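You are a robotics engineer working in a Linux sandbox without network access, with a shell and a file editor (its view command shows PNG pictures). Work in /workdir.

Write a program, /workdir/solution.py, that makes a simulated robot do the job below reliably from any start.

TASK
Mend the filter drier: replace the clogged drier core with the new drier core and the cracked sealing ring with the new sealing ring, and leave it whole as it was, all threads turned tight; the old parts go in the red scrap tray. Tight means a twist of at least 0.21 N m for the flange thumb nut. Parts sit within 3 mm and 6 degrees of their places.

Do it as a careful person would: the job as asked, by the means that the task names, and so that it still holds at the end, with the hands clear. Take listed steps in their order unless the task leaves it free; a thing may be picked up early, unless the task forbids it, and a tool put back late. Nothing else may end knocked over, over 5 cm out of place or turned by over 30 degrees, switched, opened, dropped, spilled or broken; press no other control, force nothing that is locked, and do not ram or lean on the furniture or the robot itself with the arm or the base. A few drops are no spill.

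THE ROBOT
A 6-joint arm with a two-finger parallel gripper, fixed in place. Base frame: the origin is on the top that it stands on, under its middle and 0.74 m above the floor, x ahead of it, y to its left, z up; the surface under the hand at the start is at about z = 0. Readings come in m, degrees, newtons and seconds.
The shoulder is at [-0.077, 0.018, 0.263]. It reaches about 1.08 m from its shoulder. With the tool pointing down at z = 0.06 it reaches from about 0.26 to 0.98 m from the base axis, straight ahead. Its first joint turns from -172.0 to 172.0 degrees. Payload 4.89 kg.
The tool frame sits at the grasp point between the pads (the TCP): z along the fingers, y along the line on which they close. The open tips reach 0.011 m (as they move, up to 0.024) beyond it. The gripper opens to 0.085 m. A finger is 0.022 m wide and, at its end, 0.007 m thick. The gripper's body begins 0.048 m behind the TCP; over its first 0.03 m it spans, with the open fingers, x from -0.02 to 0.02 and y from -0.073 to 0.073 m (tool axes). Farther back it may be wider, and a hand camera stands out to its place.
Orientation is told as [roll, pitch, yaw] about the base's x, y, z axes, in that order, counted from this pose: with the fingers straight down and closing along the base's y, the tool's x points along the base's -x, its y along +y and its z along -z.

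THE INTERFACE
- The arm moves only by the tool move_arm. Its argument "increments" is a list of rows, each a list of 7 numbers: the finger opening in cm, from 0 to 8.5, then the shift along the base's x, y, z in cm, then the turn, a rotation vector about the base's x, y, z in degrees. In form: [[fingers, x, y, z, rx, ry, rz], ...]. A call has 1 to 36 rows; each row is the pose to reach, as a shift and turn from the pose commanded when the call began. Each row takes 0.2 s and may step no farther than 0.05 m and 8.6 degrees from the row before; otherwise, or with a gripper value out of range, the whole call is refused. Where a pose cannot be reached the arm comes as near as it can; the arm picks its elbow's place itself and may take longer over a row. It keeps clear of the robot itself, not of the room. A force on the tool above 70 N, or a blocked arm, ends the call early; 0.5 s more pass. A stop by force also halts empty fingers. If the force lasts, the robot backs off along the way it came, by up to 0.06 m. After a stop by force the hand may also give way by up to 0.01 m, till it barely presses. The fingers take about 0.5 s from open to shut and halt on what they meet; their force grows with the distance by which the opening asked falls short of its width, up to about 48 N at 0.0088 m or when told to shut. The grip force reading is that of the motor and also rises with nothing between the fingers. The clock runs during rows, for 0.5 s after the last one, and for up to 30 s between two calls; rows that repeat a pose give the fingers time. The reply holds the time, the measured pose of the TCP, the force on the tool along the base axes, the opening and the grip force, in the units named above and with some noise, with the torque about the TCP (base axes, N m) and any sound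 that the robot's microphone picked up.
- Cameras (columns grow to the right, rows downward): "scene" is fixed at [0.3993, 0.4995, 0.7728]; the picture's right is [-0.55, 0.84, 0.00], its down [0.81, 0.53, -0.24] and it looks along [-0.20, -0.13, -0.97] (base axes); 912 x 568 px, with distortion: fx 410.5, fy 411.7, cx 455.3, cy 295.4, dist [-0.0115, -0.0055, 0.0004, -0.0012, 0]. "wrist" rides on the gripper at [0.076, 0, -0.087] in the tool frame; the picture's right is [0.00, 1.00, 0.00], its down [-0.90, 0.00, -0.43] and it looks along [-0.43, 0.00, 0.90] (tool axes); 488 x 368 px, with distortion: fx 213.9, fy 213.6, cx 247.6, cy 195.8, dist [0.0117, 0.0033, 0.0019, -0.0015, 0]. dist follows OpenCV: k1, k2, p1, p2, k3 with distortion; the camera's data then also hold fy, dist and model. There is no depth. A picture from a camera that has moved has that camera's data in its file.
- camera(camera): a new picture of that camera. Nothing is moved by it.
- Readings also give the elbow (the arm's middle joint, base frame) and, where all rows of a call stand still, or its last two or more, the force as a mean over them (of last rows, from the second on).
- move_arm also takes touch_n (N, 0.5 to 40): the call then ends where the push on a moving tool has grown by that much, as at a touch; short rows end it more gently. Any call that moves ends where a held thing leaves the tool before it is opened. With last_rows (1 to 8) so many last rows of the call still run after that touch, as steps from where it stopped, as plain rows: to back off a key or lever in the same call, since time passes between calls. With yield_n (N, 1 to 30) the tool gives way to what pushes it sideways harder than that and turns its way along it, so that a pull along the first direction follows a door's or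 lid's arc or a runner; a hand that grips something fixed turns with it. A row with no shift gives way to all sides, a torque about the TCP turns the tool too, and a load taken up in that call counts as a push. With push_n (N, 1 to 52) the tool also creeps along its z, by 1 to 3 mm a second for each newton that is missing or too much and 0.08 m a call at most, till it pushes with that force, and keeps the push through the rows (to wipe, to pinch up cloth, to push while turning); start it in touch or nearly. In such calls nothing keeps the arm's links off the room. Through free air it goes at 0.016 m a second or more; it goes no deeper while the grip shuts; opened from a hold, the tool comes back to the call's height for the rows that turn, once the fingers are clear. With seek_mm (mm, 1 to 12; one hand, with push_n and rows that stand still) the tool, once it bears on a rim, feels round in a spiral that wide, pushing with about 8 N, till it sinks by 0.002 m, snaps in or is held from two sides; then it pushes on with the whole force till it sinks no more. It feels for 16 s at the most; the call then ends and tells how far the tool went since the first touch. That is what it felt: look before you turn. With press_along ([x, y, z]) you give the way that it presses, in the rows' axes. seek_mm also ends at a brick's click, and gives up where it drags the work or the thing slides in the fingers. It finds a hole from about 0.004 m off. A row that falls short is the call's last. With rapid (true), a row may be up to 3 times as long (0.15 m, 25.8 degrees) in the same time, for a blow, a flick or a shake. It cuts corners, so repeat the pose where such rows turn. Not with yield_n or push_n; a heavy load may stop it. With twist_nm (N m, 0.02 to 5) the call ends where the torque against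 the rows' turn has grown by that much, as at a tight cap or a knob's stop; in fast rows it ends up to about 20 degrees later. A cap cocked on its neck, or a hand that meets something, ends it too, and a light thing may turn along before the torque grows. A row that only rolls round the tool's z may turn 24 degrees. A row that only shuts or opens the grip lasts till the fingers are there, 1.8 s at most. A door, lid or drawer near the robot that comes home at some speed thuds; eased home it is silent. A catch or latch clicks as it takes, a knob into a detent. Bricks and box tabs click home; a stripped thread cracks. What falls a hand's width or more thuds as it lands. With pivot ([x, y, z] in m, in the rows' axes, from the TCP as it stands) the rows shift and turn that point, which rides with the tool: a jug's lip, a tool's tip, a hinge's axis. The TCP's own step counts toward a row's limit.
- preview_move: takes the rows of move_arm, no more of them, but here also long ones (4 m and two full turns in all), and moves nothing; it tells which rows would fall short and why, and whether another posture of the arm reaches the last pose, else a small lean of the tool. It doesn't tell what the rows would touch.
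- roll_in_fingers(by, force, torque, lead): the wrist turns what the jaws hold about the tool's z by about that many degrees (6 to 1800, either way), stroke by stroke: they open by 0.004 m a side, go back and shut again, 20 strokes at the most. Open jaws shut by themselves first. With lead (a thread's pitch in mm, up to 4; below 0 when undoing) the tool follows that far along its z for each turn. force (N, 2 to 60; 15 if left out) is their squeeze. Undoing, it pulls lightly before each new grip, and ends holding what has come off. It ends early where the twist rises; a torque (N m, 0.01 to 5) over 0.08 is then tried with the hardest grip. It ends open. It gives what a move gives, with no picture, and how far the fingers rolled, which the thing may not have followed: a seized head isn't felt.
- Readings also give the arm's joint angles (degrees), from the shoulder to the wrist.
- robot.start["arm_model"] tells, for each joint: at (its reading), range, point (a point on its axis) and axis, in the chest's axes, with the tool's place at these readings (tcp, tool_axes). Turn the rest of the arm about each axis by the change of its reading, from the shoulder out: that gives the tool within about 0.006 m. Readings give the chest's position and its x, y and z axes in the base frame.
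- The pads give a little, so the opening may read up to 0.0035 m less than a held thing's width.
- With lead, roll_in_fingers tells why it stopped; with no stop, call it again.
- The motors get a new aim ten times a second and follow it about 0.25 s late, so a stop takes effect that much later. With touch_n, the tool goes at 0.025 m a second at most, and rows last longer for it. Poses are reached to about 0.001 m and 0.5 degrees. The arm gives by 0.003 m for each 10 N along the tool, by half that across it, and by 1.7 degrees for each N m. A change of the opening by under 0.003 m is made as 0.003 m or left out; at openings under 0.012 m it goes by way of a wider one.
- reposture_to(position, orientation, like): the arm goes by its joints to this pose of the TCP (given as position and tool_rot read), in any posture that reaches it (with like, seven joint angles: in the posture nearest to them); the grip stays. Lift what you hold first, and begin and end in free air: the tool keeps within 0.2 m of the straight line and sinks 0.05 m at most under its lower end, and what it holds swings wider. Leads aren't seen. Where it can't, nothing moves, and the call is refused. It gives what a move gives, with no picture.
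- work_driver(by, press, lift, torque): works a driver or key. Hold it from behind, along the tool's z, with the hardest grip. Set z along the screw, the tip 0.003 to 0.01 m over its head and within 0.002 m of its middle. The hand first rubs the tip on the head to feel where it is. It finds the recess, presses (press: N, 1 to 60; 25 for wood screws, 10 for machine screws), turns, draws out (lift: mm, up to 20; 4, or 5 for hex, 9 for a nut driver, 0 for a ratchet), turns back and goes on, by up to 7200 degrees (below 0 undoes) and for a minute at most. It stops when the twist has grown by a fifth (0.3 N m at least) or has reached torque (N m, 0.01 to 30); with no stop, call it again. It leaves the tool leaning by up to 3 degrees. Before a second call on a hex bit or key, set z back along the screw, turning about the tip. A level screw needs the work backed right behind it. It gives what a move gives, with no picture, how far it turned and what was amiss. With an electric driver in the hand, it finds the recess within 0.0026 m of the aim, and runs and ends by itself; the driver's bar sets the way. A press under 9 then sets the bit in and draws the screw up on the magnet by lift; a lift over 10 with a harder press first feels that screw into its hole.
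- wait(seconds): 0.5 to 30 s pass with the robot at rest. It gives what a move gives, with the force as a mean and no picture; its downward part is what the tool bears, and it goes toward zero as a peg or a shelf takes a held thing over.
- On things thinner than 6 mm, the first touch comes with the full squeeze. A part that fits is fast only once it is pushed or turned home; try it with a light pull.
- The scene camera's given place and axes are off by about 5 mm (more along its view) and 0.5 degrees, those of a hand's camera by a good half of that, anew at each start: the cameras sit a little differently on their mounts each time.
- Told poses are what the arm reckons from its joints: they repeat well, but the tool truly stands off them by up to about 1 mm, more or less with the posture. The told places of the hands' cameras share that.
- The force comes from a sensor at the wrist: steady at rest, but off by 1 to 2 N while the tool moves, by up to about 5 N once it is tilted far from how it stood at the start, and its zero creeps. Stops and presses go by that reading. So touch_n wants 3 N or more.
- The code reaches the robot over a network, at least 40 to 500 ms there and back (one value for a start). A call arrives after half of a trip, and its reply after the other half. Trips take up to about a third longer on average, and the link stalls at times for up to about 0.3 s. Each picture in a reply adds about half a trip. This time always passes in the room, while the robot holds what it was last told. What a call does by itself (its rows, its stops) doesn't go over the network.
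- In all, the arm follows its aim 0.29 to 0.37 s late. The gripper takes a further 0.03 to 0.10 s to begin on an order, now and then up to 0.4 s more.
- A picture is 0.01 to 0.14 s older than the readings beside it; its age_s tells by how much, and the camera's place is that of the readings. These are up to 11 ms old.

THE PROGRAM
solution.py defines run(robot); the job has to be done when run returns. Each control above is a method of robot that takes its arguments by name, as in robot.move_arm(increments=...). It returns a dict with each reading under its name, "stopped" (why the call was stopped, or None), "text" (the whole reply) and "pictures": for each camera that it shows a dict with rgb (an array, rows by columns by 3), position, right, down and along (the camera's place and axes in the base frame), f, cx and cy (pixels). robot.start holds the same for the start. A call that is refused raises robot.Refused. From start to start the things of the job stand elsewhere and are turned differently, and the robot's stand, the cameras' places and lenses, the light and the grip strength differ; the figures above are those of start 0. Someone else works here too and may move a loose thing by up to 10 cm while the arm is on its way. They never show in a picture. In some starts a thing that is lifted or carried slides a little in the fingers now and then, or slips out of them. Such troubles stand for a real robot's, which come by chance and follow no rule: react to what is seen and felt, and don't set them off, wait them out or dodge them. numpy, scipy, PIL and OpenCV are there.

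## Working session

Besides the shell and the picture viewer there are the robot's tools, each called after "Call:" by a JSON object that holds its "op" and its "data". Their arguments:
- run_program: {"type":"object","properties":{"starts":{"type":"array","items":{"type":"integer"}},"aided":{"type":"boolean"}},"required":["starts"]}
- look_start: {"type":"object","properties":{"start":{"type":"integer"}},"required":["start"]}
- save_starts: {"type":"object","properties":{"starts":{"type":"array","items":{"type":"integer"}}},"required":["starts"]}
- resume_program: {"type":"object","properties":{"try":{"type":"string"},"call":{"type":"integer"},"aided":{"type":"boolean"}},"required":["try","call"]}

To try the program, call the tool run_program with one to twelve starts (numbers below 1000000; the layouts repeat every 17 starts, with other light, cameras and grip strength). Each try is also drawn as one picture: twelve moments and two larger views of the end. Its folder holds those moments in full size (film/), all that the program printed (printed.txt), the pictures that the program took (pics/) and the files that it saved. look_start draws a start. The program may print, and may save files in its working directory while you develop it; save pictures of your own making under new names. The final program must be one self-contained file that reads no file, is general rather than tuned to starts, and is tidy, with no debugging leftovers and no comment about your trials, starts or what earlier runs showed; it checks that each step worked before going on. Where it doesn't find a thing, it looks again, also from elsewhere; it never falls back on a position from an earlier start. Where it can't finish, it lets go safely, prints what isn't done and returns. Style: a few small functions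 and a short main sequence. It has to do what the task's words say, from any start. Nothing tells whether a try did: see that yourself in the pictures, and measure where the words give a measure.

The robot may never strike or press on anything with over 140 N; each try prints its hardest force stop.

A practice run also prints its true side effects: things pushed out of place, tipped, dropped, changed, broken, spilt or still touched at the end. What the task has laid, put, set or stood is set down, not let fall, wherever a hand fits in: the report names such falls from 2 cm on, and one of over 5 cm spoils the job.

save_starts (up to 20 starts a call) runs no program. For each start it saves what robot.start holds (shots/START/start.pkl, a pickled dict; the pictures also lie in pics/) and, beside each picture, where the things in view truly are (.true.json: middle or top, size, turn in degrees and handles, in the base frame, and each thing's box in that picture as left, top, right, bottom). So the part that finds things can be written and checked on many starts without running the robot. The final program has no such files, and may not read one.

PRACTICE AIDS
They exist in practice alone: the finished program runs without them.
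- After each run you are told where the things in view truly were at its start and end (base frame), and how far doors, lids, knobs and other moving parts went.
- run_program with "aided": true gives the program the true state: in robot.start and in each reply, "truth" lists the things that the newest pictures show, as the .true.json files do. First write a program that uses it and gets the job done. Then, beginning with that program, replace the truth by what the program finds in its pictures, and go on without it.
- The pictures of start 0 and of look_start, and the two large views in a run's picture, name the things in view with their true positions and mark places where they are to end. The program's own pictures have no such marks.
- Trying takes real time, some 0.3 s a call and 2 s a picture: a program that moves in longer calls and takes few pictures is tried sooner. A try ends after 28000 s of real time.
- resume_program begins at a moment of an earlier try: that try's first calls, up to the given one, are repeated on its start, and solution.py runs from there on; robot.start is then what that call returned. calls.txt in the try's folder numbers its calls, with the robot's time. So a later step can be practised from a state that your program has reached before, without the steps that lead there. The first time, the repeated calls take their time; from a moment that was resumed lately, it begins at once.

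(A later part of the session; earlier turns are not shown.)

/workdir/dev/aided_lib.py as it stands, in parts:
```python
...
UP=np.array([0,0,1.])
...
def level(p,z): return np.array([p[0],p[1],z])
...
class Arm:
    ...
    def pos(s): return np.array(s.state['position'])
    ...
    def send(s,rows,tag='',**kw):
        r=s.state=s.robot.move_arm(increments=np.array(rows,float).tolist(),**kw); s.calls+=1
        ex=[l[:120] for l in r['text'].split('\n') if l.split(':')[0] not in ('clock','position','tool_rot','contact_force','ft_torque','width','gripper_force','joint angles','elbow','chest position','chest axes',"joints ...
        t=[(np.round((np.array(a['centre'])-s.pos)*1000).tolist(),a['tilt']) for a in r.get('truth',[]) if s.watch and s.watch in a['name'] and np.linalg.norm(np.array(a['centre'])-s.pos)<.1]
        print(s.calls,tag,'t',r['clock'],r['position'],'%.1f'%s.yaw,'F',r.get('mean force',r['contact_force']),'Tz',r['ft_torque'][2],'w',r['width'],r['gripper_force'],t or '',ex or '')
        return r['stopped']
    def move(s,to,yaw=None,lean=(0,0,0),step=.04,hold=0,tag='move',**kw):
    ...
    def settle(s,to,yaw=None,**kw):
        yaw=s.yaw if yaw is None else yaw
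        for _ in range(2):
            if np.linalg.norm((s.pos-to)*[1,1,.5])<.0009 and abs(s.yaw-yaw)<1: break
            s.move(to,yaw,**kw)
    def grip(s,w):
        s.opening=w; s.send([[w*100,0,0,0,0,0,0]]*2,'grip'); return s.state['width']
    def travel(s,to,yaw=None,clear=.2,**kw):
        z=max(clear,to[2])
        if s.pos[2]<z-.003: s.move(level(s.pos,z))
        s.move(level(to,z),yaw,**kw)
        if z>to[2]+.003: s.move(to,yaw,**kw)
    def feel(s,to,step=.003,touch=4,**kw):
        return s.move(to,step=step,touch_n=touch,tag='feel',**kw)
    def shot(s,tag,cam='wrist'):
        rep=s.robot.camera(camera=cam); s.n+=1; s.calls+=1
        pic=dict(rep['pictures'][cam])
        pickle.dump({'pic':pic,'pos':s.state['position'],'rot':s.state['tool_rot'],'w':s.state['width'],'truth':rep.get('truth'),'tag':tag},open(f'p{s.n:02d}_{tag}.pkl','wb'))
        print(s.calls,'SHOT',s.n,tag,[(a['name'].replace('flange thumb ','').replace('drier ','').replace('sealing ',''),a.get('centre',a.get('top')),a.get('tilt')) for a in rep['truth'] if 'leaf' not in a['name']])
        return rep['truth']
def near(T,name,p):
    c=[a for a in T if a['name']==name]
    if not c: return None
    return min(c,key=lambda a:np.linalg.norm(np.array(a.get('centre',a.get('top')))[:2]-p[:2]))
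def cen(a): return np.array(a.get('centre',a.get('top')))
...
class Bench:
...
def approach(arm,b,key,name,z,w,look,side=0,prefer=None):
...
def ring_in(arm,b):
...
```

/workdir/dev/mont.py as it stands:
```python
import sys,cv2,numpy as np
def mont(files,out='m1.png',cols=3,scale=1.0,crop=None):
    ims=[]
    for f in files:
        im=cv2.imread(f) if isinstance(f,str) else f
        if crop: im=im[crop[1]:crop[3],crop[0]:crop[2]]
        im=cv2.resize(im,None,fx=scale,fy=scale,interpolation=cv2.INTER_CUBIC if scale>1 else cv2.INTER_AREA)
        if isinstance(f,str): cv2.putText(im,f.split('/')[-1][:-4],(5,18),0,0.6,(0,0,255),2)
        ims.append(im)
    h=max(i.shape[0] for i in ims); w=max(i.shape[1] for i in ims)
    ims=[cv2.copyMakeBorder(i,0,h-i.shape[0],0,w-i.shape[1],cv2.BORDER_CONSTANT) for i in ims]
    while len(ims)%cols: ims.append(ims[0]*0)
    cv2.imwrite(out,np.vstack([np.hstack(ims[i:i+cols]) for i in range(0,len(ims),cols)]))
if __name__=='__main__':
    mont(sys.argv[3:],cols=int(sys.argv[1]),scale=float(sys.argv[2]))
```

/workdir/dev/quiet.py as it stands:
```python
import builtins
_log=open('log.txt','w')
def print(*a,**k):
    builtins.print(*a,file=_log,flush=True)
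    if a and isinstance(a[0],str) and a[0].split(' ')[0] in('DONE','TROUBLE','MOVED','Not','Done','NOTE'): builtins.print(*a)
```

```bash
cd /workdir; grep -n "stopped" runs/020_start1/log.txt | cut -c1-260; python3 dev/pm.py 4 1 runs/020_start1/p01_a.pkl runs/020_start1/p03_up.pkl runs/020_start1/p05_up.pkl runs/020_start1/p13_rel.pkl; ls runs/020_start1; cat dev/pm.py
```

```text
8:8 grip t 525.5 [0.2198, 0.5399, 0.0564] 90.0 F [0.26, -1.96, 5.85] Tz 0.01 w 0.0553 38.9 [([0.0, 0.0, -16.0], 0)] ['stops so far: 1, the hardest at 70 N', 'stopped in row 1: the force on the tool passed its limit at 70 N (the readings are from after the stop
9:9 move t 527.5 [0.2207, 0.5401, 0.1106] 90.0 F [0.2, -0.4, -0.1] Tz -0.02 w 0.0301 0.1 [([3.0, 1.0, -65.0], 14)] ['stops so far: 1, the hardest at 70 N', 'stopped in row 6: the held thing left the tool; the commanded pose is now the measured one']
22:21 move t 546.6 [0.2199, 0.5398, 0.0799] 90.0 F [0.0, -0.5, 0.7] Tz 0.01 w 0.022 0.0 [([3.0, -1.0, -34.0], 12)] ['stops so far: 1, the hardest at 70 N', 'stopped in row 4: the held thing left the tool; the commanded pose is now the measured one']
35:33 move t 565.9 [0.2202, 0.5403, 0.0797] 90.0 F [0.3, 0.1, 0.8] Tz 0.01 w 0.022 0.1 [([1.0, -0.0, -35.0], 10)] ['stops so far: 1, the hardest at 70 N', 'stopped in row 4: the held thing left the tool; the commanded pose is now the measured one']
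48:45 move t 584.6 [0.2195, 0.54, 0.0805] 90.0 F [0.4, -0.4, 0.6] Tz 0.0 w 0.0176 0.1 [([4.0, -1.0, -34.0], 13)] ['stops so far: 1, the hardest at 70 N', 'stopped in row 4: the held thing left the tool; the commanded pose is now the measured one']
57:53 move t 597.2 [0.2201, 0.5403, 0.1081] 90.0 F [0.1, -0.2, -0.5] Tz -0.04 w 0.0137 0.0 [([2.0, -0.0, -63.0], 11)] ['stops so far: 1, the hardest at 70 N', 'stopped in row 6: the held thing left the tool; the commanded pose is now the measured one']
70:65 move t 616.9 [0.2203, 0.5394, 0.0808] 90.0 F [1.1, -0.2, 1.2] Tz -0.01 w 0.0239 0.5 [([-7.0, 1.0, -35.0], 14)] ['stops so far: 1, the hardest at 70 N', 'stopped in row 3: the held thing left the tool; the commanded pose is now the measured one']
83:77 move t 636.0 [0.2204, 0.5402, 0.0805] 90.0 F [0.8, -0.2, 0.6] Tz 0.01 w 0.0223 0.1 [([-7.0, -4.0, -32.0], 10)] ['stops so far: 1, the hardest at 70 N', 'stopped in row 3: the held thing left the tool; the commanded pose is now the measured one']
calls.txt
film
film.png
log.txt
p01_a.pkl
p02_rel.pkl
p03_up.pkl
p04_rel.pkl
p05_up.pkl
p06_rel.pkl
p07_up.pkl
p08_rel.pkl
p09_rel.pkl
p10_up.pkl
p11_rel.pkl
p12_up.pkl
p13_rel.pkl
pics
printed.txt
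solution.py
import sys,pickle,cv2,glob,os
sys.path.insert(0,os.path.dirname(__file__))
from mont import mont
def load(f): return pickle.load(open(f,'rb'))
def pm(files,cols=6,scale=.65,out='m1.png'):
    ims=[]
    for f in files:
        im=load(f)['pic']['rgb'][:,:,::-1].copy()
        if im.shape[1]>500: im=cv2.resize(im,(488,304),interpolation=cv2.INTER_AREA)
        cv2.putText(im,f.split('/')[-2][:3]+' '+f.split('/')[-1][:-4],(5,20),0,.7,(0,0,255),2); ims.append(im)
    mont(ims,out,cols,scale)
if __name__=='__main__': pm(sys.argv[3:],int(sys.argv[1]),float(sys.argv[2]))
```

View /workdir/m1.png

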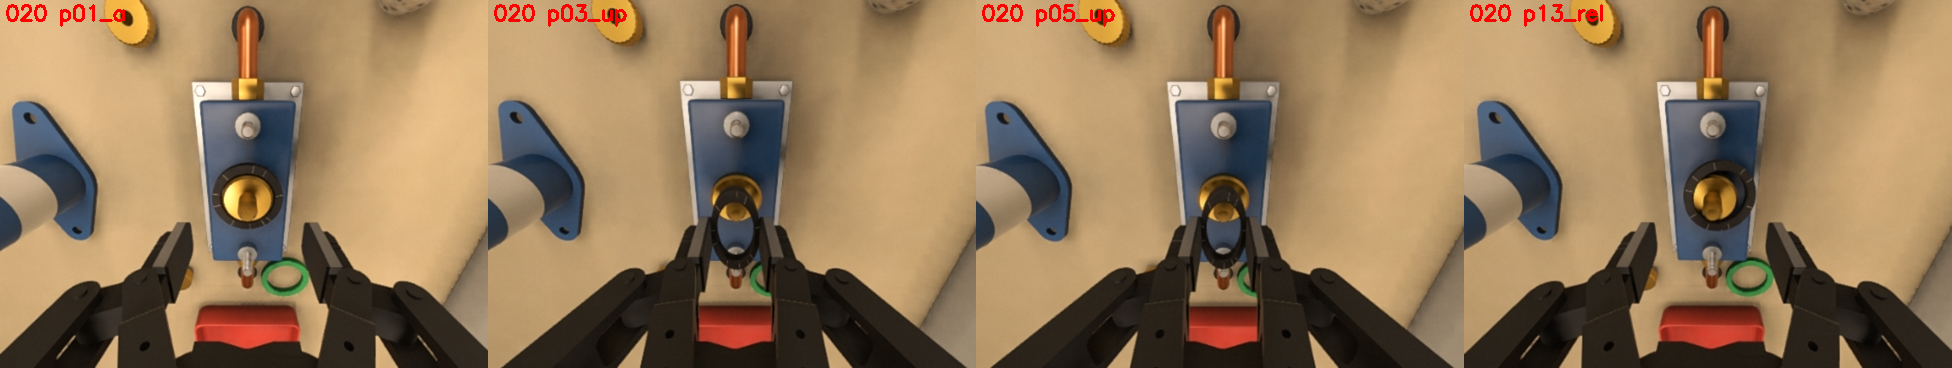

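```bash
cd /workdir; cat > dev/e14.py <<'E'
def run(robot):
    arm=Arm(robot); arm.opening=robot.start['width']; arm.watch='cracked'
    c=np.array([.22,.54,0]); b=Bench(c,90,np.array([.22,.8,0])); b.studs=[c-.056*b.u,c+.056*b.u]; b.top=.066
    b.loose={'shell':(np.array([.4,.54,0]),.032,.118),'nut0':(np.array([.3,.419,0]),.015,.016),'nut1':(np.array([.3,.66,0]),.015,.016),'core':(np.array([.113,.394,0]),.019,.075),'ring':(np.array([.175,.665,0]),.028,.008)}
    def T(name): return near(arm.state['truth'],name,arm.pos)
    def st(name):
        a=T(name); return '%s t%d'%(np.round((cen(a)-arm.pos)*1000).astype(int).tolist(),a['tilt'])
    arm.travel(level(c,.11),90,.15); arm.shot('a')
    for k in range(4):
        arm.grip(.065); arm.settle(level(c,.075),90); arm.feel(level(c,.057)); arm.grip(.024); arm.move(level(c,.11),step=.005)
        print('NOTE ring',st('cracked sealing ring'),arm.state['width'],arm.state['gripper_force'])
        if arm.state['gripper_force']>8: break
    q=b.tray-.04*b.u; arm.move(level(q,.11)); arm.shot('b'); arm.move(level(q,.045)); arm.feel(level(q,.029),touch=3); print('NOTE',arm.pos,st('cracked sealing ring'))
    arm.opening=.06; arm.send([[w,0,0,0,0,0,0] for w in(3,3.6,4.2,4.8,5.4,6,6.5)]); arm.opening=.065; arm.move(level(q,.14)); arm.shot('c'); print('NOTE',T('cracked sealing ring'))
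    ring_in(arm,b)
    def trial(name,p,hi,lo,offs,step=.003):
        for du,dv in offs:
            q=p+(du*b.u+dv*b.v)/1000; arm.move(level(q,hi)); 
            for _ in range(2): arm.settle(level(arm.pos+q-cen(T(name)),hi))
            e=(cen(T(name))-p)*1000
            arm.feel(level(arm.pos,lo),step=step)
            print('NOTE',name,(du,dv),'err %.0f %.0f'%(e@b.u,e@b.v),'z',arm.pos[2],arm.state['contact_force'],st(name))
            arm.move(level(arm.pos,hi),step=.01)
    approach(arm,b,'core','new drier core',.056,.06,.13); arm.move(level(arm.pos,.14)); arm.travel(level(c,.14),90,.19); arm.shot('core')
    trial('new drier core',c,.13,.09,[(1,0),(0,1),(2,0),(0,2),(3,0),(0,3),(4,0),(0,4),(0,0)])
    arm.feel(level(arm.pos,.09)); arm.grip(.06); arm.move(level(c,.17)); b.top=.121
    p=b.loose['shell'][0]; arm.travel(level(p,.16),90,.17); arm.grip(.07); arm.settle(level(p,.12)); arm.feel(level(p,.081),step=.005); arm.grip(0); arm.move(level(p,.215)); arm.move(level(c,.215)); arm.shot('shell')
    trial('drier shell',c,.21,.115,[(1,0),(0,1),(2,0),(0,2),(3,0),(0,3),(0,0)],.005)
    arm.feel(level(arm.pos,.115),step=.005); arm.grip(.07); arm.move(level(c,.2)); b.top=.162; del b.loose['shell']
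    p=b.studs[0]; approach(arm,b,'nut0','flange thumb nut',.027,.04,.09,prefer=90); arm.move(level(arm.pos,.12)); arm.move(arm.pos,90); arm.move(level(p,.12)); arm.shot('nut')
    trial('flange thumb nut',p,.098,.078,[(0,0),(1,0),(0,1),(-2,0),(0,2),(-3,0),(0,3)],.002)
E
cat dev/aided_lib.py dev/quiet.py dev/e14.py > solution.py
```

```text
(no output)
```

Call:
{"op": "resume_program", "data": {"try": "012_start1", "call": 204, "aided": true}}

```text
start 1: the program ran to its end; ended at 810 s after 179 calls; force stops 0; side effects: fd nut0 is still touched; picture: runs/021_start1/film.png
truly, at the start (base frame, m): new drier core middle [0.113, 0.394, 0.038], turned 25.0 degrees; new sealing ring middle [0.175, 0.665, 0.004], turned 100.0 degrees; drier shell middle [0.22, 0.54, 0.103], turned 90.0 degrees; flange thumb nut middle [0.22, 0.484, 0.058], turned 90.0 degrees; flange thumb nut middle [0.22, 0.596, 0.058], turned 90.0 degrees; scrap top [0.22, 0.8, 0.004], turned 90.0 degrees; drier leaflet middle [-0.144, 0.54, 0.243], turned 90.0 degrees
truly, at the end (base frame, m): drier shell middle [0.22, 0.54, 0.103], turned 90.0 degrees; flange thumb nut middle [0.217, 0.484, 0.079], turned -135.0 degrees; flange thumb nut middle [0.3, 0.66, 0.008], turned -10.0 degrees; clogged drier core middle [0.22, 0.839, 0.042], turned 90.0 degrees; cracked sealing ring middle [0.22, 0.759, 0.008], turned 90.0 degrees; scrap top [0.22, 0.8, 0.004], turned 90.0 degrees; red scrap tray middle [0.22, 0.8, 0.015], turned 90.0 degrees; drier leaflet middle [-0.144, 0.54, 0.243], turned 90.0 degrees
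NOTE ring [0, 0, -23] t0 0.0284 23.2
NOTE [0.2199 0.7598 0.0308] [0, -1, -23] t0
NOTE {'name': 'cracked sealing ring', 'centre': [0.22, 0.759, 0.008], 'size': [0.055, 0.055, 0.008], 'yaw': 90.0, 'tilt': 0, 'foot_top_z': [0.004, 0.012]}
NOTE new drier core (1, 0) err 1 0 z 0.1022 [0.3, -0.6, 1.3] [0, -1, -18] t1
NOTE new drier core (0, 1) err -0 1 z 0.1022 [0.9, -0.4, 1.3] [0, 0, -18] t0
NOTE new drier core (2, 0) err 2 0 z 0.1023 [0.4, -0.8, 1.1] [0, -1, -18] t1
NOTE new drier core (0, 2) err -0 2 z 0.1148 [1.9, 0.5, -1.6] [0, -1, -19] t1
NOTE new drier core (3, 0) err 3 0 z 0.1137 [0.5, -0.3, -1.1] [0, 0, -19] t4
NOTE new drier core (0, 3) err -0 4 z 0.1218 [3.0, 0.7, -0.7] [1, -1, -19] t3
NOTE new drier core (4, 0) err 4 0 z 0.1066 [0.8, -1.4, -1.0] [1, 0, -19] t5
NOTE new drier core (0, 4) err -0 4 z 0.1256 [1.2, 0.7, 0.9] [0, 0, -19] t5
NOTE new drier core (0, 0) err 1 1 z 0.1204 [0.7, -0.2, -0.7] [1, 0, -18] t4
NOTE drier shell (1, 0) err 1 0 z 0.1252 [0.2, -0.4, -0.8] [0, -1, -22] t0
NOTE drier shell (0, 1) err -0 1 z 0.1252 [0.8, 0.1, -4.0] [0, -1, -22] t0
NOTE drier shell (2, 0) err 2 0 z 0.125 [0.8, -0.6, -1.2] [0, -1, -22] t0
NOTE drier shell (0, 2) err -0 2 z 0.1253 [2.0, -0.3, -4.0] [1, 0, -22] t0
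NOTE drier shell (3, 0) err 3 0 z 0.147 [0.5, -0.4, -2.0] [0, -2, -22] t0
NOTE drier shell (0, 3) err -0 2 z 0.1371 [1.2, -0.2, -5.1] [0, -2, -22] t1
NOTE drier shell (0, 0) err 0 0 z 0.1248 [0.5, -0.6, -1.9] [0, -1, -22] t0
NOTE flange thumb nut (0, 0) err -0 -0 z 0.0845 [0.4, -0.3, 0.8] [0, 0, -19] t0
NOTE flange thumb nut (1, 0) err 1 0 z 0.0916 [0.1, -0.3, 0.7] [0, 0, -19] t0
NOTE flange thumb nut (0, 1) err -0 1 z 0.0851 [1.5, -0.5, 0.9] [0, 0, -19] t0
NOTE flange thumb nut (-2, 0) err -2 -1 z 0.092 [0.3, 1.0, 0.5] [0, 0, -19] t0
NOTE flange thumb nut (0, 2) err -1 2 z 0.0919 [2.6, -0.5, 0.1] [0, 0, -19] t0
NOTE flange thumb nut (-3, 0) err -3 -0 z 0.0933 [0.5, 0.1, 0.7] [0, 0, -19] t0
NOTE flange thumb nut (0, 3) err -1 3 z 0.0933 [0.8, 0.0, 1.1] [0, 0, -19] t0
```

```bash
cd /workdir; tail -2 runs/021_start1/calls.txt; grep -n "SHOT" runs/021_start1/log.txt | cut -c1-40; cat > dev/e15.py <<'E'
def run(robot):
    arm=Arm(robot); arm.opening=0
    c=np.array([.22,.54,0]); b=Bench(c,90,np.array([.22,.8,0])); b.studs=[c-.056*b.u,c+.056*b.u]; b.top=.066
    def T(name): return near(arm.state['truth'],name,arm.pos)
    def st(name):
        a=T(name); return '%s t%d'%(np.round((cen(a)-arm.pos)*1000).astype(int).tolist(),a['tilt'])
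    arm.move(arm.pos+.002*UP); arm.shot('a')
    def trial(name,p,hi,lo,offs,step=.003):
        for du,dv,push,seek in offs:
            q=p+(du*b.u+dv*b.v)/1000; arm.move(level(q,hi)); 
            for _ in range(2): arm.settle(level(arm.pos+q-cen(T(name)),hi))
            e=(cen(T(name))-p)*1000
            arm.feel(level(arm.pos,lo),step=step); z=arm.pos[2]; t=arm.state['clock']
            arm.send([[0,0,0,0,0,0,0]]*4,'seek',push_n=push,seek_mm=seek)
            print('NOTE',(du,dv,push,seek),'err %.0f %.0f'%(e@b.u,e@b.v),'z',z,'->',np.round((arm.pos-p)*1000,1),arm.state['contact_force'],st(name),'%.0fs'%(arm.state['clock']-t),[l for l in arm.state['text'].split('\n') if 'seek' in l or 'felt' in l or 'stop' in l or 'sank' in l or 'sound' in l])
            arm.feel(level(arm.pos,hi),step=.003,touch=8)
    trial('flange thumb nut',b.studs[0],.098,.078,[(1.5,0,8,4),(0,2,8,4),(-3,0,8,4),(0,-3,5,4),(2,2,5,4),(0,0,5,4)],.002)
    print(arm.state['text'])
E
cat dev/aided_lib.py dev/quiet.py dev/e15.py > solution.py
```

```text
382 808.6 s move_arm
383 809.8 s move_arm
4:4 SHOT 1 a [('new core', [0.113, 0.394
13:12 SHOT 2 b [('new ring', [0.175, 0.6
19:17 SHOT 3 c [('new ring', [0.175, 0.6
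26:22 SHOT 4 findring [('new ring', [0.1
28:24 SHOT 5 findlowring [('new ring', [
32:28 SHOT 6 ringhand [('new ring', [0.1
37:33 SHOT 7 ringover [('new core', [0.1
40:36 SHOT 8 ringlow [('new ring', [0.21
44:40 SHOT 9 ringin [('new core', [0.113
50:45 SHOT 10 findcore [('new core', [0.
52:47 SHOT 11 findlowcore [('new core', 
59:54 SHOT 12 core [('new core', [0.22, 
116:102 SHOT 13 shell [('new ring', [0.2
164:142 SHOT 14 findnut0 [('new ring', [
166:144 SHOT 15 findlownut0 [('new ring'
172:150 SHOT 16 nut [('new ring', [0.22,
```

Call:
{"op": "resume_program", "data": {"try": "021_start1", "call": 383, "aided": true}}

```text
start 1: the program ran to its end; ended at 871 s after 26 calls; force stops 0; side effects: fd nut0 is still touched; picture: runs/022_start1/film.png
truly, at the start (base frame, m): new drier core middle [0.113, 0.394, 0.038], turned 25.0 degrees; new sealing ring middle [0.175, 0.665, 0.004], turned 100.0 degrees; drier shell middle [0.22, 0.54, 0.103], turned 90.0 degrees; flange thumb nut middle [0.22, 0.484, 0.058], turned 90.0 degrees; flange thumb nut middle [0.22, 0.596, 0.058], turned 90.0 degrees; scrap top [0.22, 0.8, 0.004], turned 90.0 degrees; drier leaflet middle [-0.144, 0.54, 0.243], turned 90.0 degrees
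truly, at the end (base frame, m): drier shell middle [0.22, 0.54, 0.103], turned 90.0 degrees; flange thumb nut middle [0.22, 0.484, 0.066], turned -135.0 degrees; flange thumb nut middle [0.3, 0.66, 0.008], turned -10.0 degrees; clogged drier core middle [0.22, 0.839, 0.042], turned 90.0 degrees; cracked sealing ring middle [0.22, 0.759, 0.008], turned 90.0 degrees; scrap top [0.22, 0.8, 0.004], turned 90.0 degrees; red scrap tray middle [0.22, 0.8, 0.015], turned 90.0 degrees; drier leaflet middle [-0.144, 0.54, 0.243], turned 90.0 degrees
NOTE (1.5, 0, 8, 4) err 2 0 z 0.0924 -> [-0.1 -0.  84.8] [0.1, 0.0, 0.8] [0, 0, -19] t0 4s ['stopped in row 4: it sank and bears again, or is held from two sides; the commanded pose is now the measured one']
NOTE (0, 2, 8, 4) err -0 2 z 0.0931 -> [-0.3 -0.2 85.1] [1.7, -0.6, 1.1] [0, 0, -19] t0 8s ['stopped in row 4: it sank and bears again, or is held from two sides; the commanded pose is now the measured one']
NOTE (-3, 0, 8, 4) err -3 -0 z 0.0936 -> [-0.2 -0.5 85.5] [1.2, 1.3, 1.3] [0, 1, -20] t0 4s ['stopped in row 4: it sank and bears again, or is held from two sides; the commanded pose is now the measured one']
NOTE (0, -3, 5, 4) err -0 -3 z 0.0941 -> [-0.2 -0.2 85.6] [0.4, 0.3, 1.0] [0, 0, -20] t0 5s ['stopped in row 4: it sank and bears again, or is held from two sides; the commanded pose is now the measured one']
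NOTE (2, 2, 5, 4) err 2 2 z 0.0942 -> [-0.1 -0.2 85.8] [0.5, 0.1, 0.8] [0, 0, -20] t0 6s ['stopped in row 4: it sank and bears again, or is held from two sides; the commanded pose is now the measured one']
NOTE (0, 0, 5, 4) err -0 -0 z 0.0863 -> [-0.1 -0.1 86.2] [0.1, 1.2, 1.1] [0, 0, -20] t0 5s ['stopped in row 4: it sank and bears again, or is held from two sides; the commanded pose is now the measured one']
```

```bash
cd /workdir; cat > dev/e15.py <<'E'
def run(robot):
    arm=Arm(robot); arm.opening=0
    c=np.array([.22,.54,0]); b=Bench(c,90,np.array([.22,.8,0])); b.studs=[c-.056*b.u,c+.056*b.u]; b.top=.066
    def T(name): return near(arm.state['truth'],name,arm.pos)
    def st(name):
        a=T(name); return '%s t%d'%(np.round((cen(a)-arm.pos)*1000).astype(int).tolist(),a['tilt'])
    arm.move(arm.pos+.002*UP); arm.shot('a')
    def trial(name,p,hi,lo,offs,step=.003):
        for du,dv,push,seek in offs:
            q=p+(du*b.u+dv*b.v)/1000; arm.move(level(q,hi)); 
            for _ in range(2): arm.settle(level(arm.pos+q-cen(T(name)),hi))
            e=(cen(T(name))-p)*1000
            arm.feel(level(arm.pos,lo),step=step,touch=3); z=arm.pos[2]; t=arm.state['clock']; s0=st(name)
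            arm.send([[0,0,0,0,0,0,0]]*4,'seek',push_n=push,seek_mm=seek)
            print('NOTE',(du,dv,push,seek),'err %.0f %.0f'%(e@b.u,e@b.v),'z',z,s0,'->',np.round((arm.pos-p)*1000,1),arm.state['contact_force'],st(name),'%.0fs'%(arm.state['clock']-t),(arm.state['stopped'] or '')[:70])
            arm.feel(level(arm.pos,hi),step=.005,touch=12)
    trial('new drier core',c,.13,.09,[(0,0,5,4),(0,2,5,4),(0,-3,5,4),(2,0,5,4),(-3,0,5,4),(0,0,5,4)])
    arm.feel(level(arm.pos,.09));  arm.send([[0,0,0,0,0,0,0]]*4,'seek',push_n=5,seek_mm=4); arm.grip(.06); arm.move(level(c,.17)); b.top=.121
    p=np.array([.4,.54,0]); arm.travel(level(p,.16),90,.17); arm.grip(.07); arm.settle(level(p,.12)); arm.feel(level(p,.081),step=.005); arm.grip(0); arm.move(level(p,.215)); arm.move(level(c,.215)); arm.shot('shell')
    trial('drier shell',c,.21,.115,[(3,0,6,4),(0,3,6,4),(-4,0,6,4),(0,-5,6,6),(0,0,6,4)],.005)
    for yaw in(91.5,93,95):
        arm.move(arm.pos,yaw); print('NOTE yaw',yaw); trial('drier shell',c,.21,.115,[(0,0,6,4)],.005)
E
cat dev/aided_lib.py dev/quiet.py dev/e15.py > solution.py
```

```text
(no output)
```

Call:
{"op": "resume_program", "data": {"try": "021_start1", "call": 258, "aided": true}}

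```text
start 1: the program ran to its end; ended at 905 s after 100 calls; force stops 0; side effects: fd shell is still touched; picture: runs/023_start1/film.png
truly, at the start (base frame, m): new drier core middle [0.113, 0.394, 0.038], turned 25.0 degrees; new sealing ring middle [0.175, 0.665, 0.004], turned 100.0 degrees; drier shell middle [0.22, 0.54, 0.103], turned 90.0 degrees; flange thumb nut middle [0.22, 0.484, 0.058], turned 90.0 degrees; flange thumb nut middle [0.22, 0.596, 0.058], turned 90.0 degrees; scrap top [0.22, 0.8, 0.004], turned 90.0 degrees; drier leaflet middle [-0.144, 0.54, 0.243], turned 90.0 degrees
truly, at the end (base frame, m): new drier core middle [0.221, 0.54, 0.084], turned 34.0 degrees; new sealing ring middle [0.22, 0.54, 0.04], turned 71.0 degrees; drier shell middle [0.221, 0.546, 0.187], turned 93.0 degrees; flange thumb nut middle [0.3, 0.419, 0.008], turned -100.0 degrees; flange thumb nut middle [0.3, 0.66, 0.008], turned -10.0 degrees; clogged drier core middle [0.22, 0.839, 0.042], turned 90.0 degrees; cracked sealing ring middle [0.22, 0.759, 0.008], turned 90.0 degrees; scrap top [0.22, 0.8, 0.004], turned 90.0 degrees; red scrap tray middle [0.22, 0.8, 0.015], turned 90.0 degrees; drier leaflet middle [-0.144, 0.54, 0.243], turned 90.0 degrees
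NOTE (0, 0, 5, 4) err 1 0 z 0.1021 [0, -1, -18] t0 -> [ 1.000e-01 -6.000e-01  1.022e+02] [0.2, 0.9, 0.6] [0, 0, -18] t0 5s stopped in row 4: it sank and bears again, or is held from two sides; 
NOTE (0, 2, 5, 4) err -0 2 z 0.1104 [0, -1, -18] t0 -> [  0.7   0.8 102.1] [0.0, -0.6, 1.2] [0, -1, -18] t0 6s stopped in row 4: it sank and bears again, or is held from two sides; 
NOTE (0, -3, 5, 4) err 0 -4 z 0.1216 [1, 0, -19] t0 -> [  1.1   0.2 102.4] [0.6, 0.0, 0.8] [0, 0, -18] t1 5s stopped in row 4: it sank and bears again, or is held from two sides; 
NOTE (2, 0, 5, 4) err 2 0 z 0.1189 [0, -1, -18] t1 -> [ -1.1   1.7 102.2] [0.6, -1.1, 1.0] [0, -1, -18] t1 13s stopped in row 4: it sank and bears again, or is held from two sides; 
NOTE (-3, 0, 5, 4) err -3 -0 z 0.1209 [0, -1, -18] t2 -> [  0.4  -0.4 102.1] [0.0, 0.7, 0.3] [1, -1, -18] t1 17s stopped in row 4: it sank and bears again, or is held from two sides; 
NOTE (0, 0, 5, 4) err 0 0 z 0.1019 [0, 0, -18] t0 -> [ -0.8   1.1 101.9] [4.5, -2.9, 3.7] [1, 0, -18] t1 18s 
NOTE (3, 0, 6, 4) err 4 0 z 0.1476 [1, 0, -23] t0 -> [ -0.8   1.3 125.7] [0.7, 0.0, -2.8] [0, 0, -23] t0 6s stopped in row 4: it sank and bears again, or is held from two sides; 
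NOTE (0, 3, 6, 4) err -1 3 z 0.1473 [0, 0, -22] t0 -> [ -1.1   0.5 125.4] [1.4, -0.8, -1.8] [0, 0, -22] t0 6s stopped in row 4: it sank and bears again, or is held from two sides; 
NOTE (-4, 0, 6, 4) err -4 -0 z 0.1473 [0, 0, -22] t0 -> [ -0.8  -0.8 125.2] [1.5, 1.3, -3.6] [1, 0, -22] t0 8s stopped in row 4: it sank and bears again, or is held from two sides; 
NOTE (0, -5, 6, 6) err 0 -5 z 0.147 [0, -1, -22] t0 -> [  0.7   0.2 124.9] [0.6, -0.5, -2.5] [0, 0, -22] t0 7s stopped in row 4: it sank and bears again, or is held from two sides; 
NOTE (0, 0, 6, 4) err 1 0 z 0.125 [0, 0, -22] t0 -> [  0.6  -1.3 125.7] [0.6, 1.8, -1.9] [0, -1, -22] t1 5s stopped in row 4: it sank and bears again, or is held from two sides; 
NOTE yaw 91.5
NOTE (0, 0, 6, 4) err 0 0 z 0.1452 [1, 0, -21] t0 -> [-3.200e+00  1.000e-01  1.251e+02] [8.1, -0.2, 1.8] [1, -1, -21] t2 20s 
NOTE yaw 93
NOTE (0, 0, 6, 4) err 0 0 z 0.1466 [0, -1, -22] t0 -> [ -0.9   0.8 124.6] [0.9, -0.4, -1.9] [0, -1, -22] t0 7s stopped in row 4: it sank and bears again, or is held from two sides; 
NOTE yaw 95
NOTE (0, 0, 6, 4) err 0 0 z 0.147 [0, -1, -21] t0 -> [  1.2   6.  142.8] [2.5, -0.2, 0.7] [1, -2, -21] t4 18s
```

```bash
cd /workdir; python3 dev/pm.py 5 .8 $(ls runs/01[2345]_start*/p*_cal0.pkl | head -25); cp m1.png m2.png; python3 dev/pm.py 5 .8 $(ls runs/01[2345]_start*/p*_survey.pkl | head -20)
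```

```text
(no output)
```

View /workdir/m2.png

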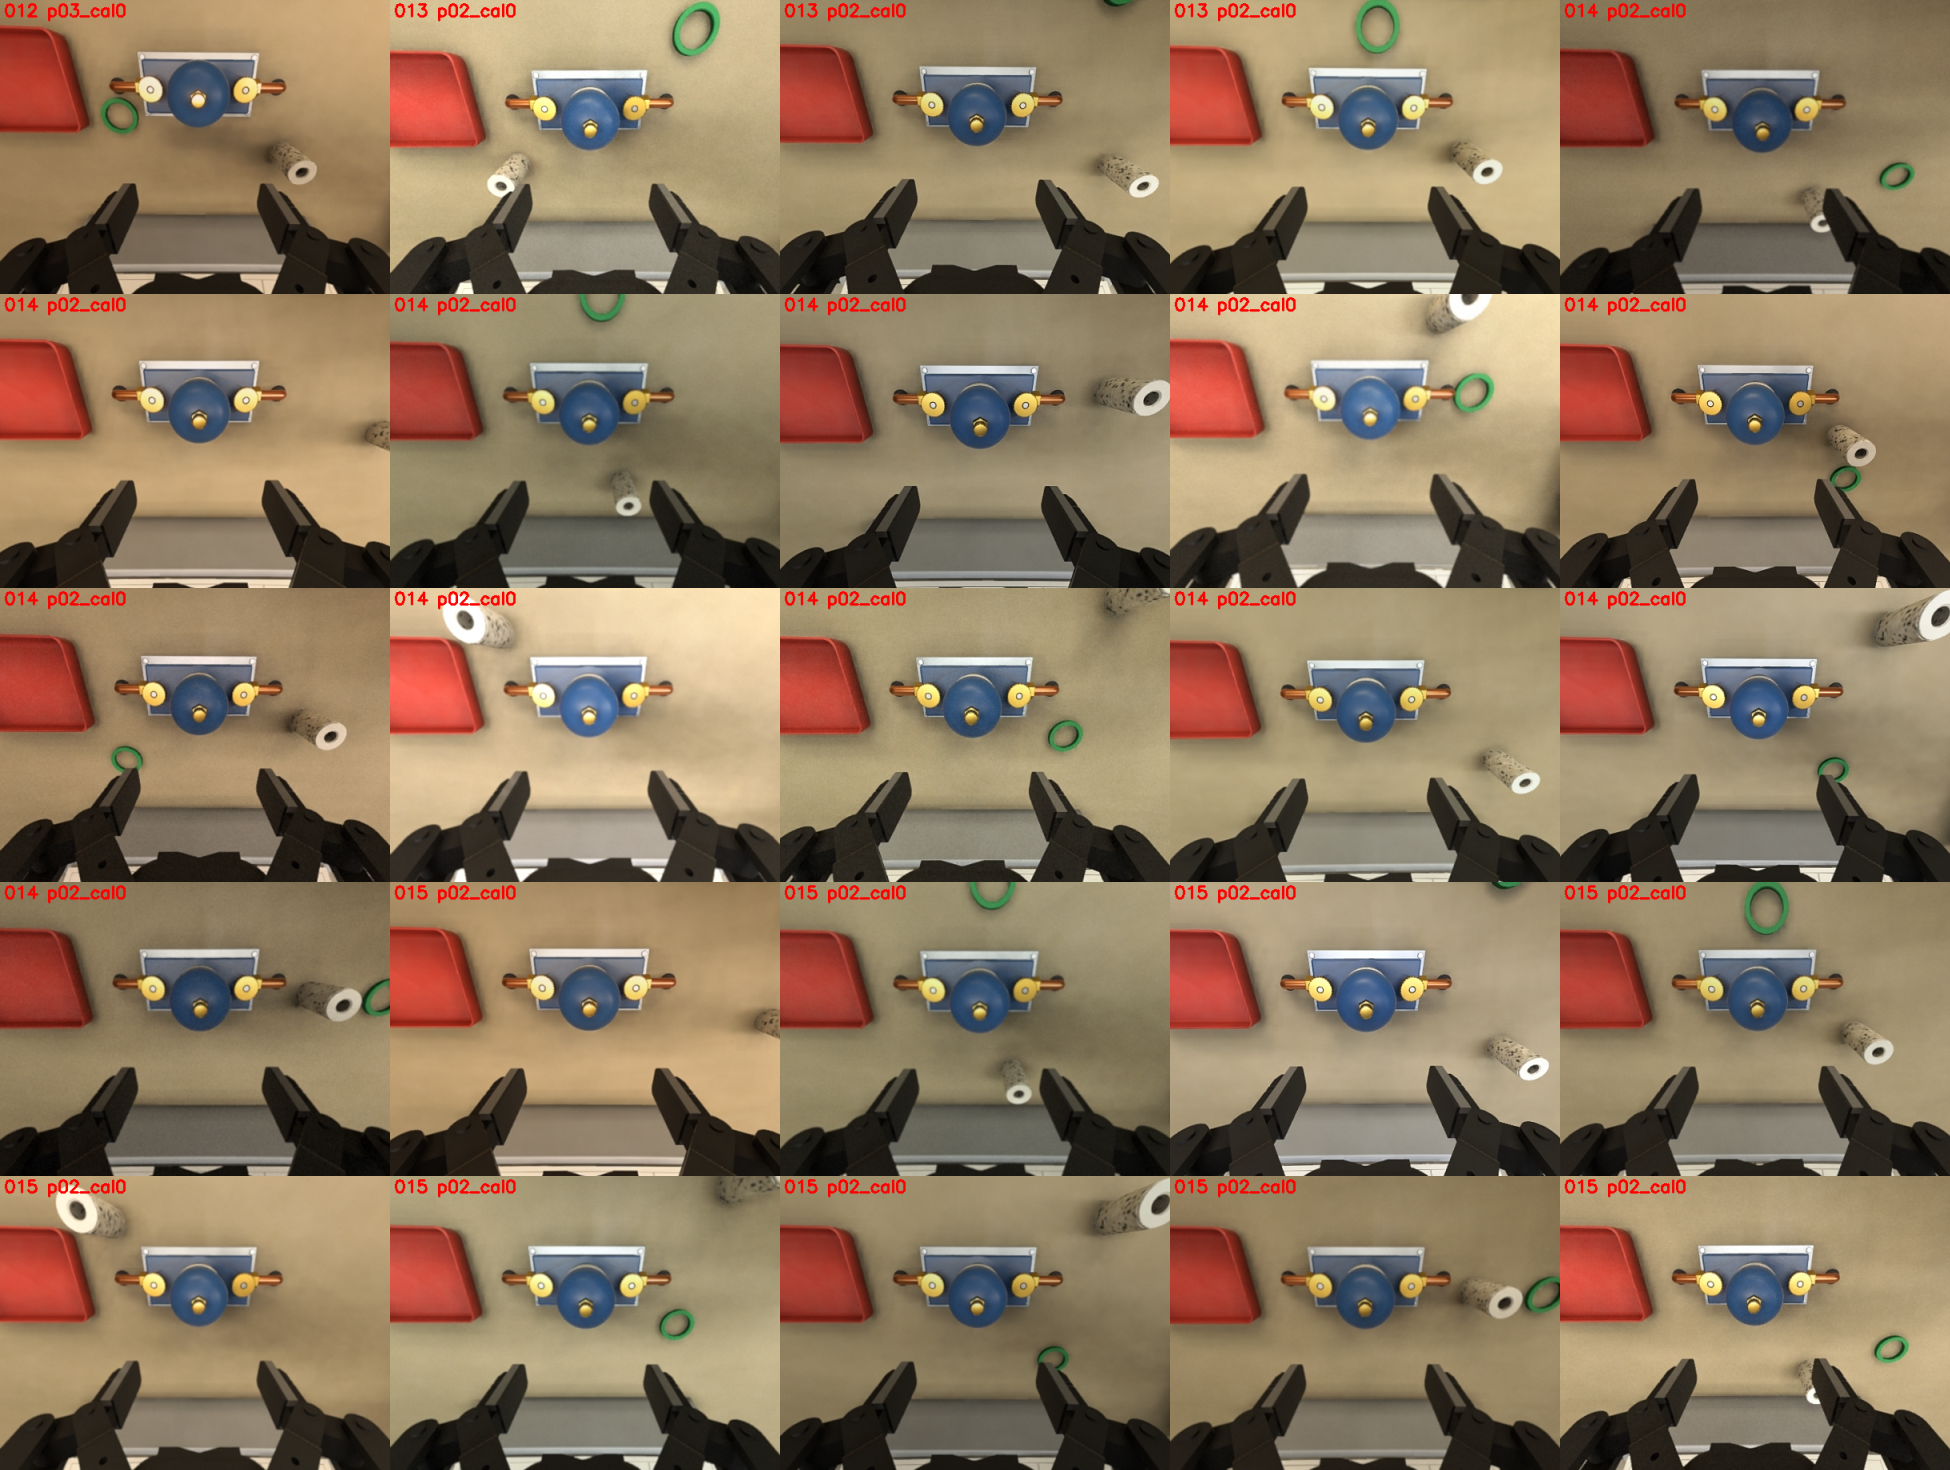

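View /workdir/m1.png

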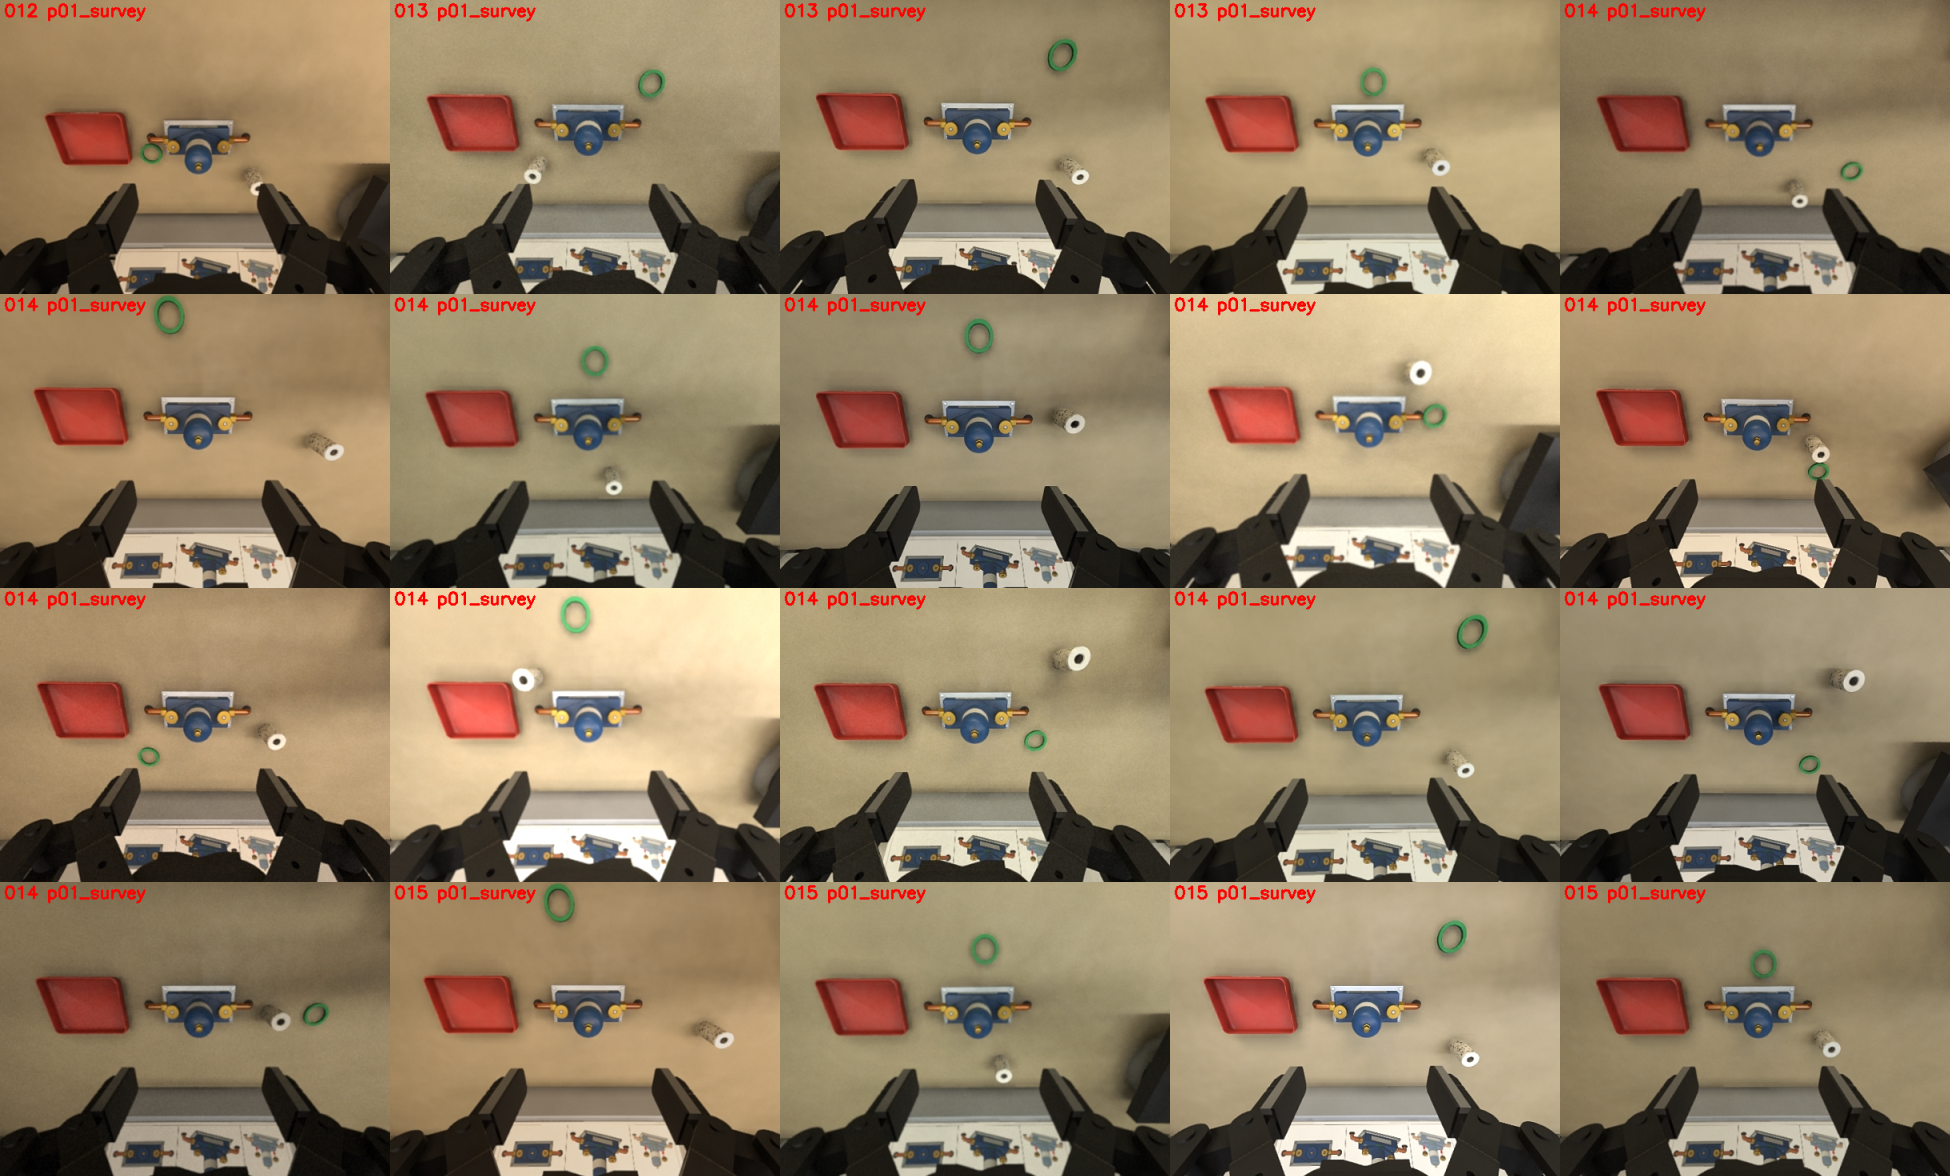

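```bash
cd /workdir; ls runs/015_start32 | grep pkl | sed 's/.pkl//' | tr '\n' ' '; d=runs/015_start32; python3 dev/pm.py 4 1 $(for t in nut0 nuthand0 nutparked0 shellhand shellparked oldcorehand findlowring ringover ringin findlowcore coreover corein findshell shellover findlownut0 nutover0; do ls $d/p*_$t.pkl | head -1; done)
```

```text
p01_survey p02_cal0 p03_cal1 p04_cal2 p05_cal3 p06_nut0 p07_nutlow0 p08_nuthand0 p09_nutspot0 p10_nutparked0 p11_nut1 p12_nutlow1 p13_nuthand1 p14_nutspot1 p15_nutparked1 p16_shell p17_shellgrip p18_shellhand p19_shellspot p20_shellparked p21_oldcore p22_oldcorehand p23_tray p24_oldcoreparked p25_oldring p26_oldringup p27_oldringlean p28_oldringhand p29_tray2 p30_oldringparked p31_findring p32_findlowring p33_ringhand p34_ringover p35_ringlow p36_ringin p37_findcore p38_findlowcore p39_corehand p40_coreover p41_corelow p42_corein p43_findshell p44_shellover p45_shellmid p46_shelllow p47_shellin p48_findnut1 p49_findlownut1 p50_nutover1 p51_nutlow1 p52_nutseat1 p53_nuton1 p54_findnut0 p55_findlownut0 p56_nutover0 p57_nutlow0 p58_nutseat0 p59_nuton0 p60_end 
```

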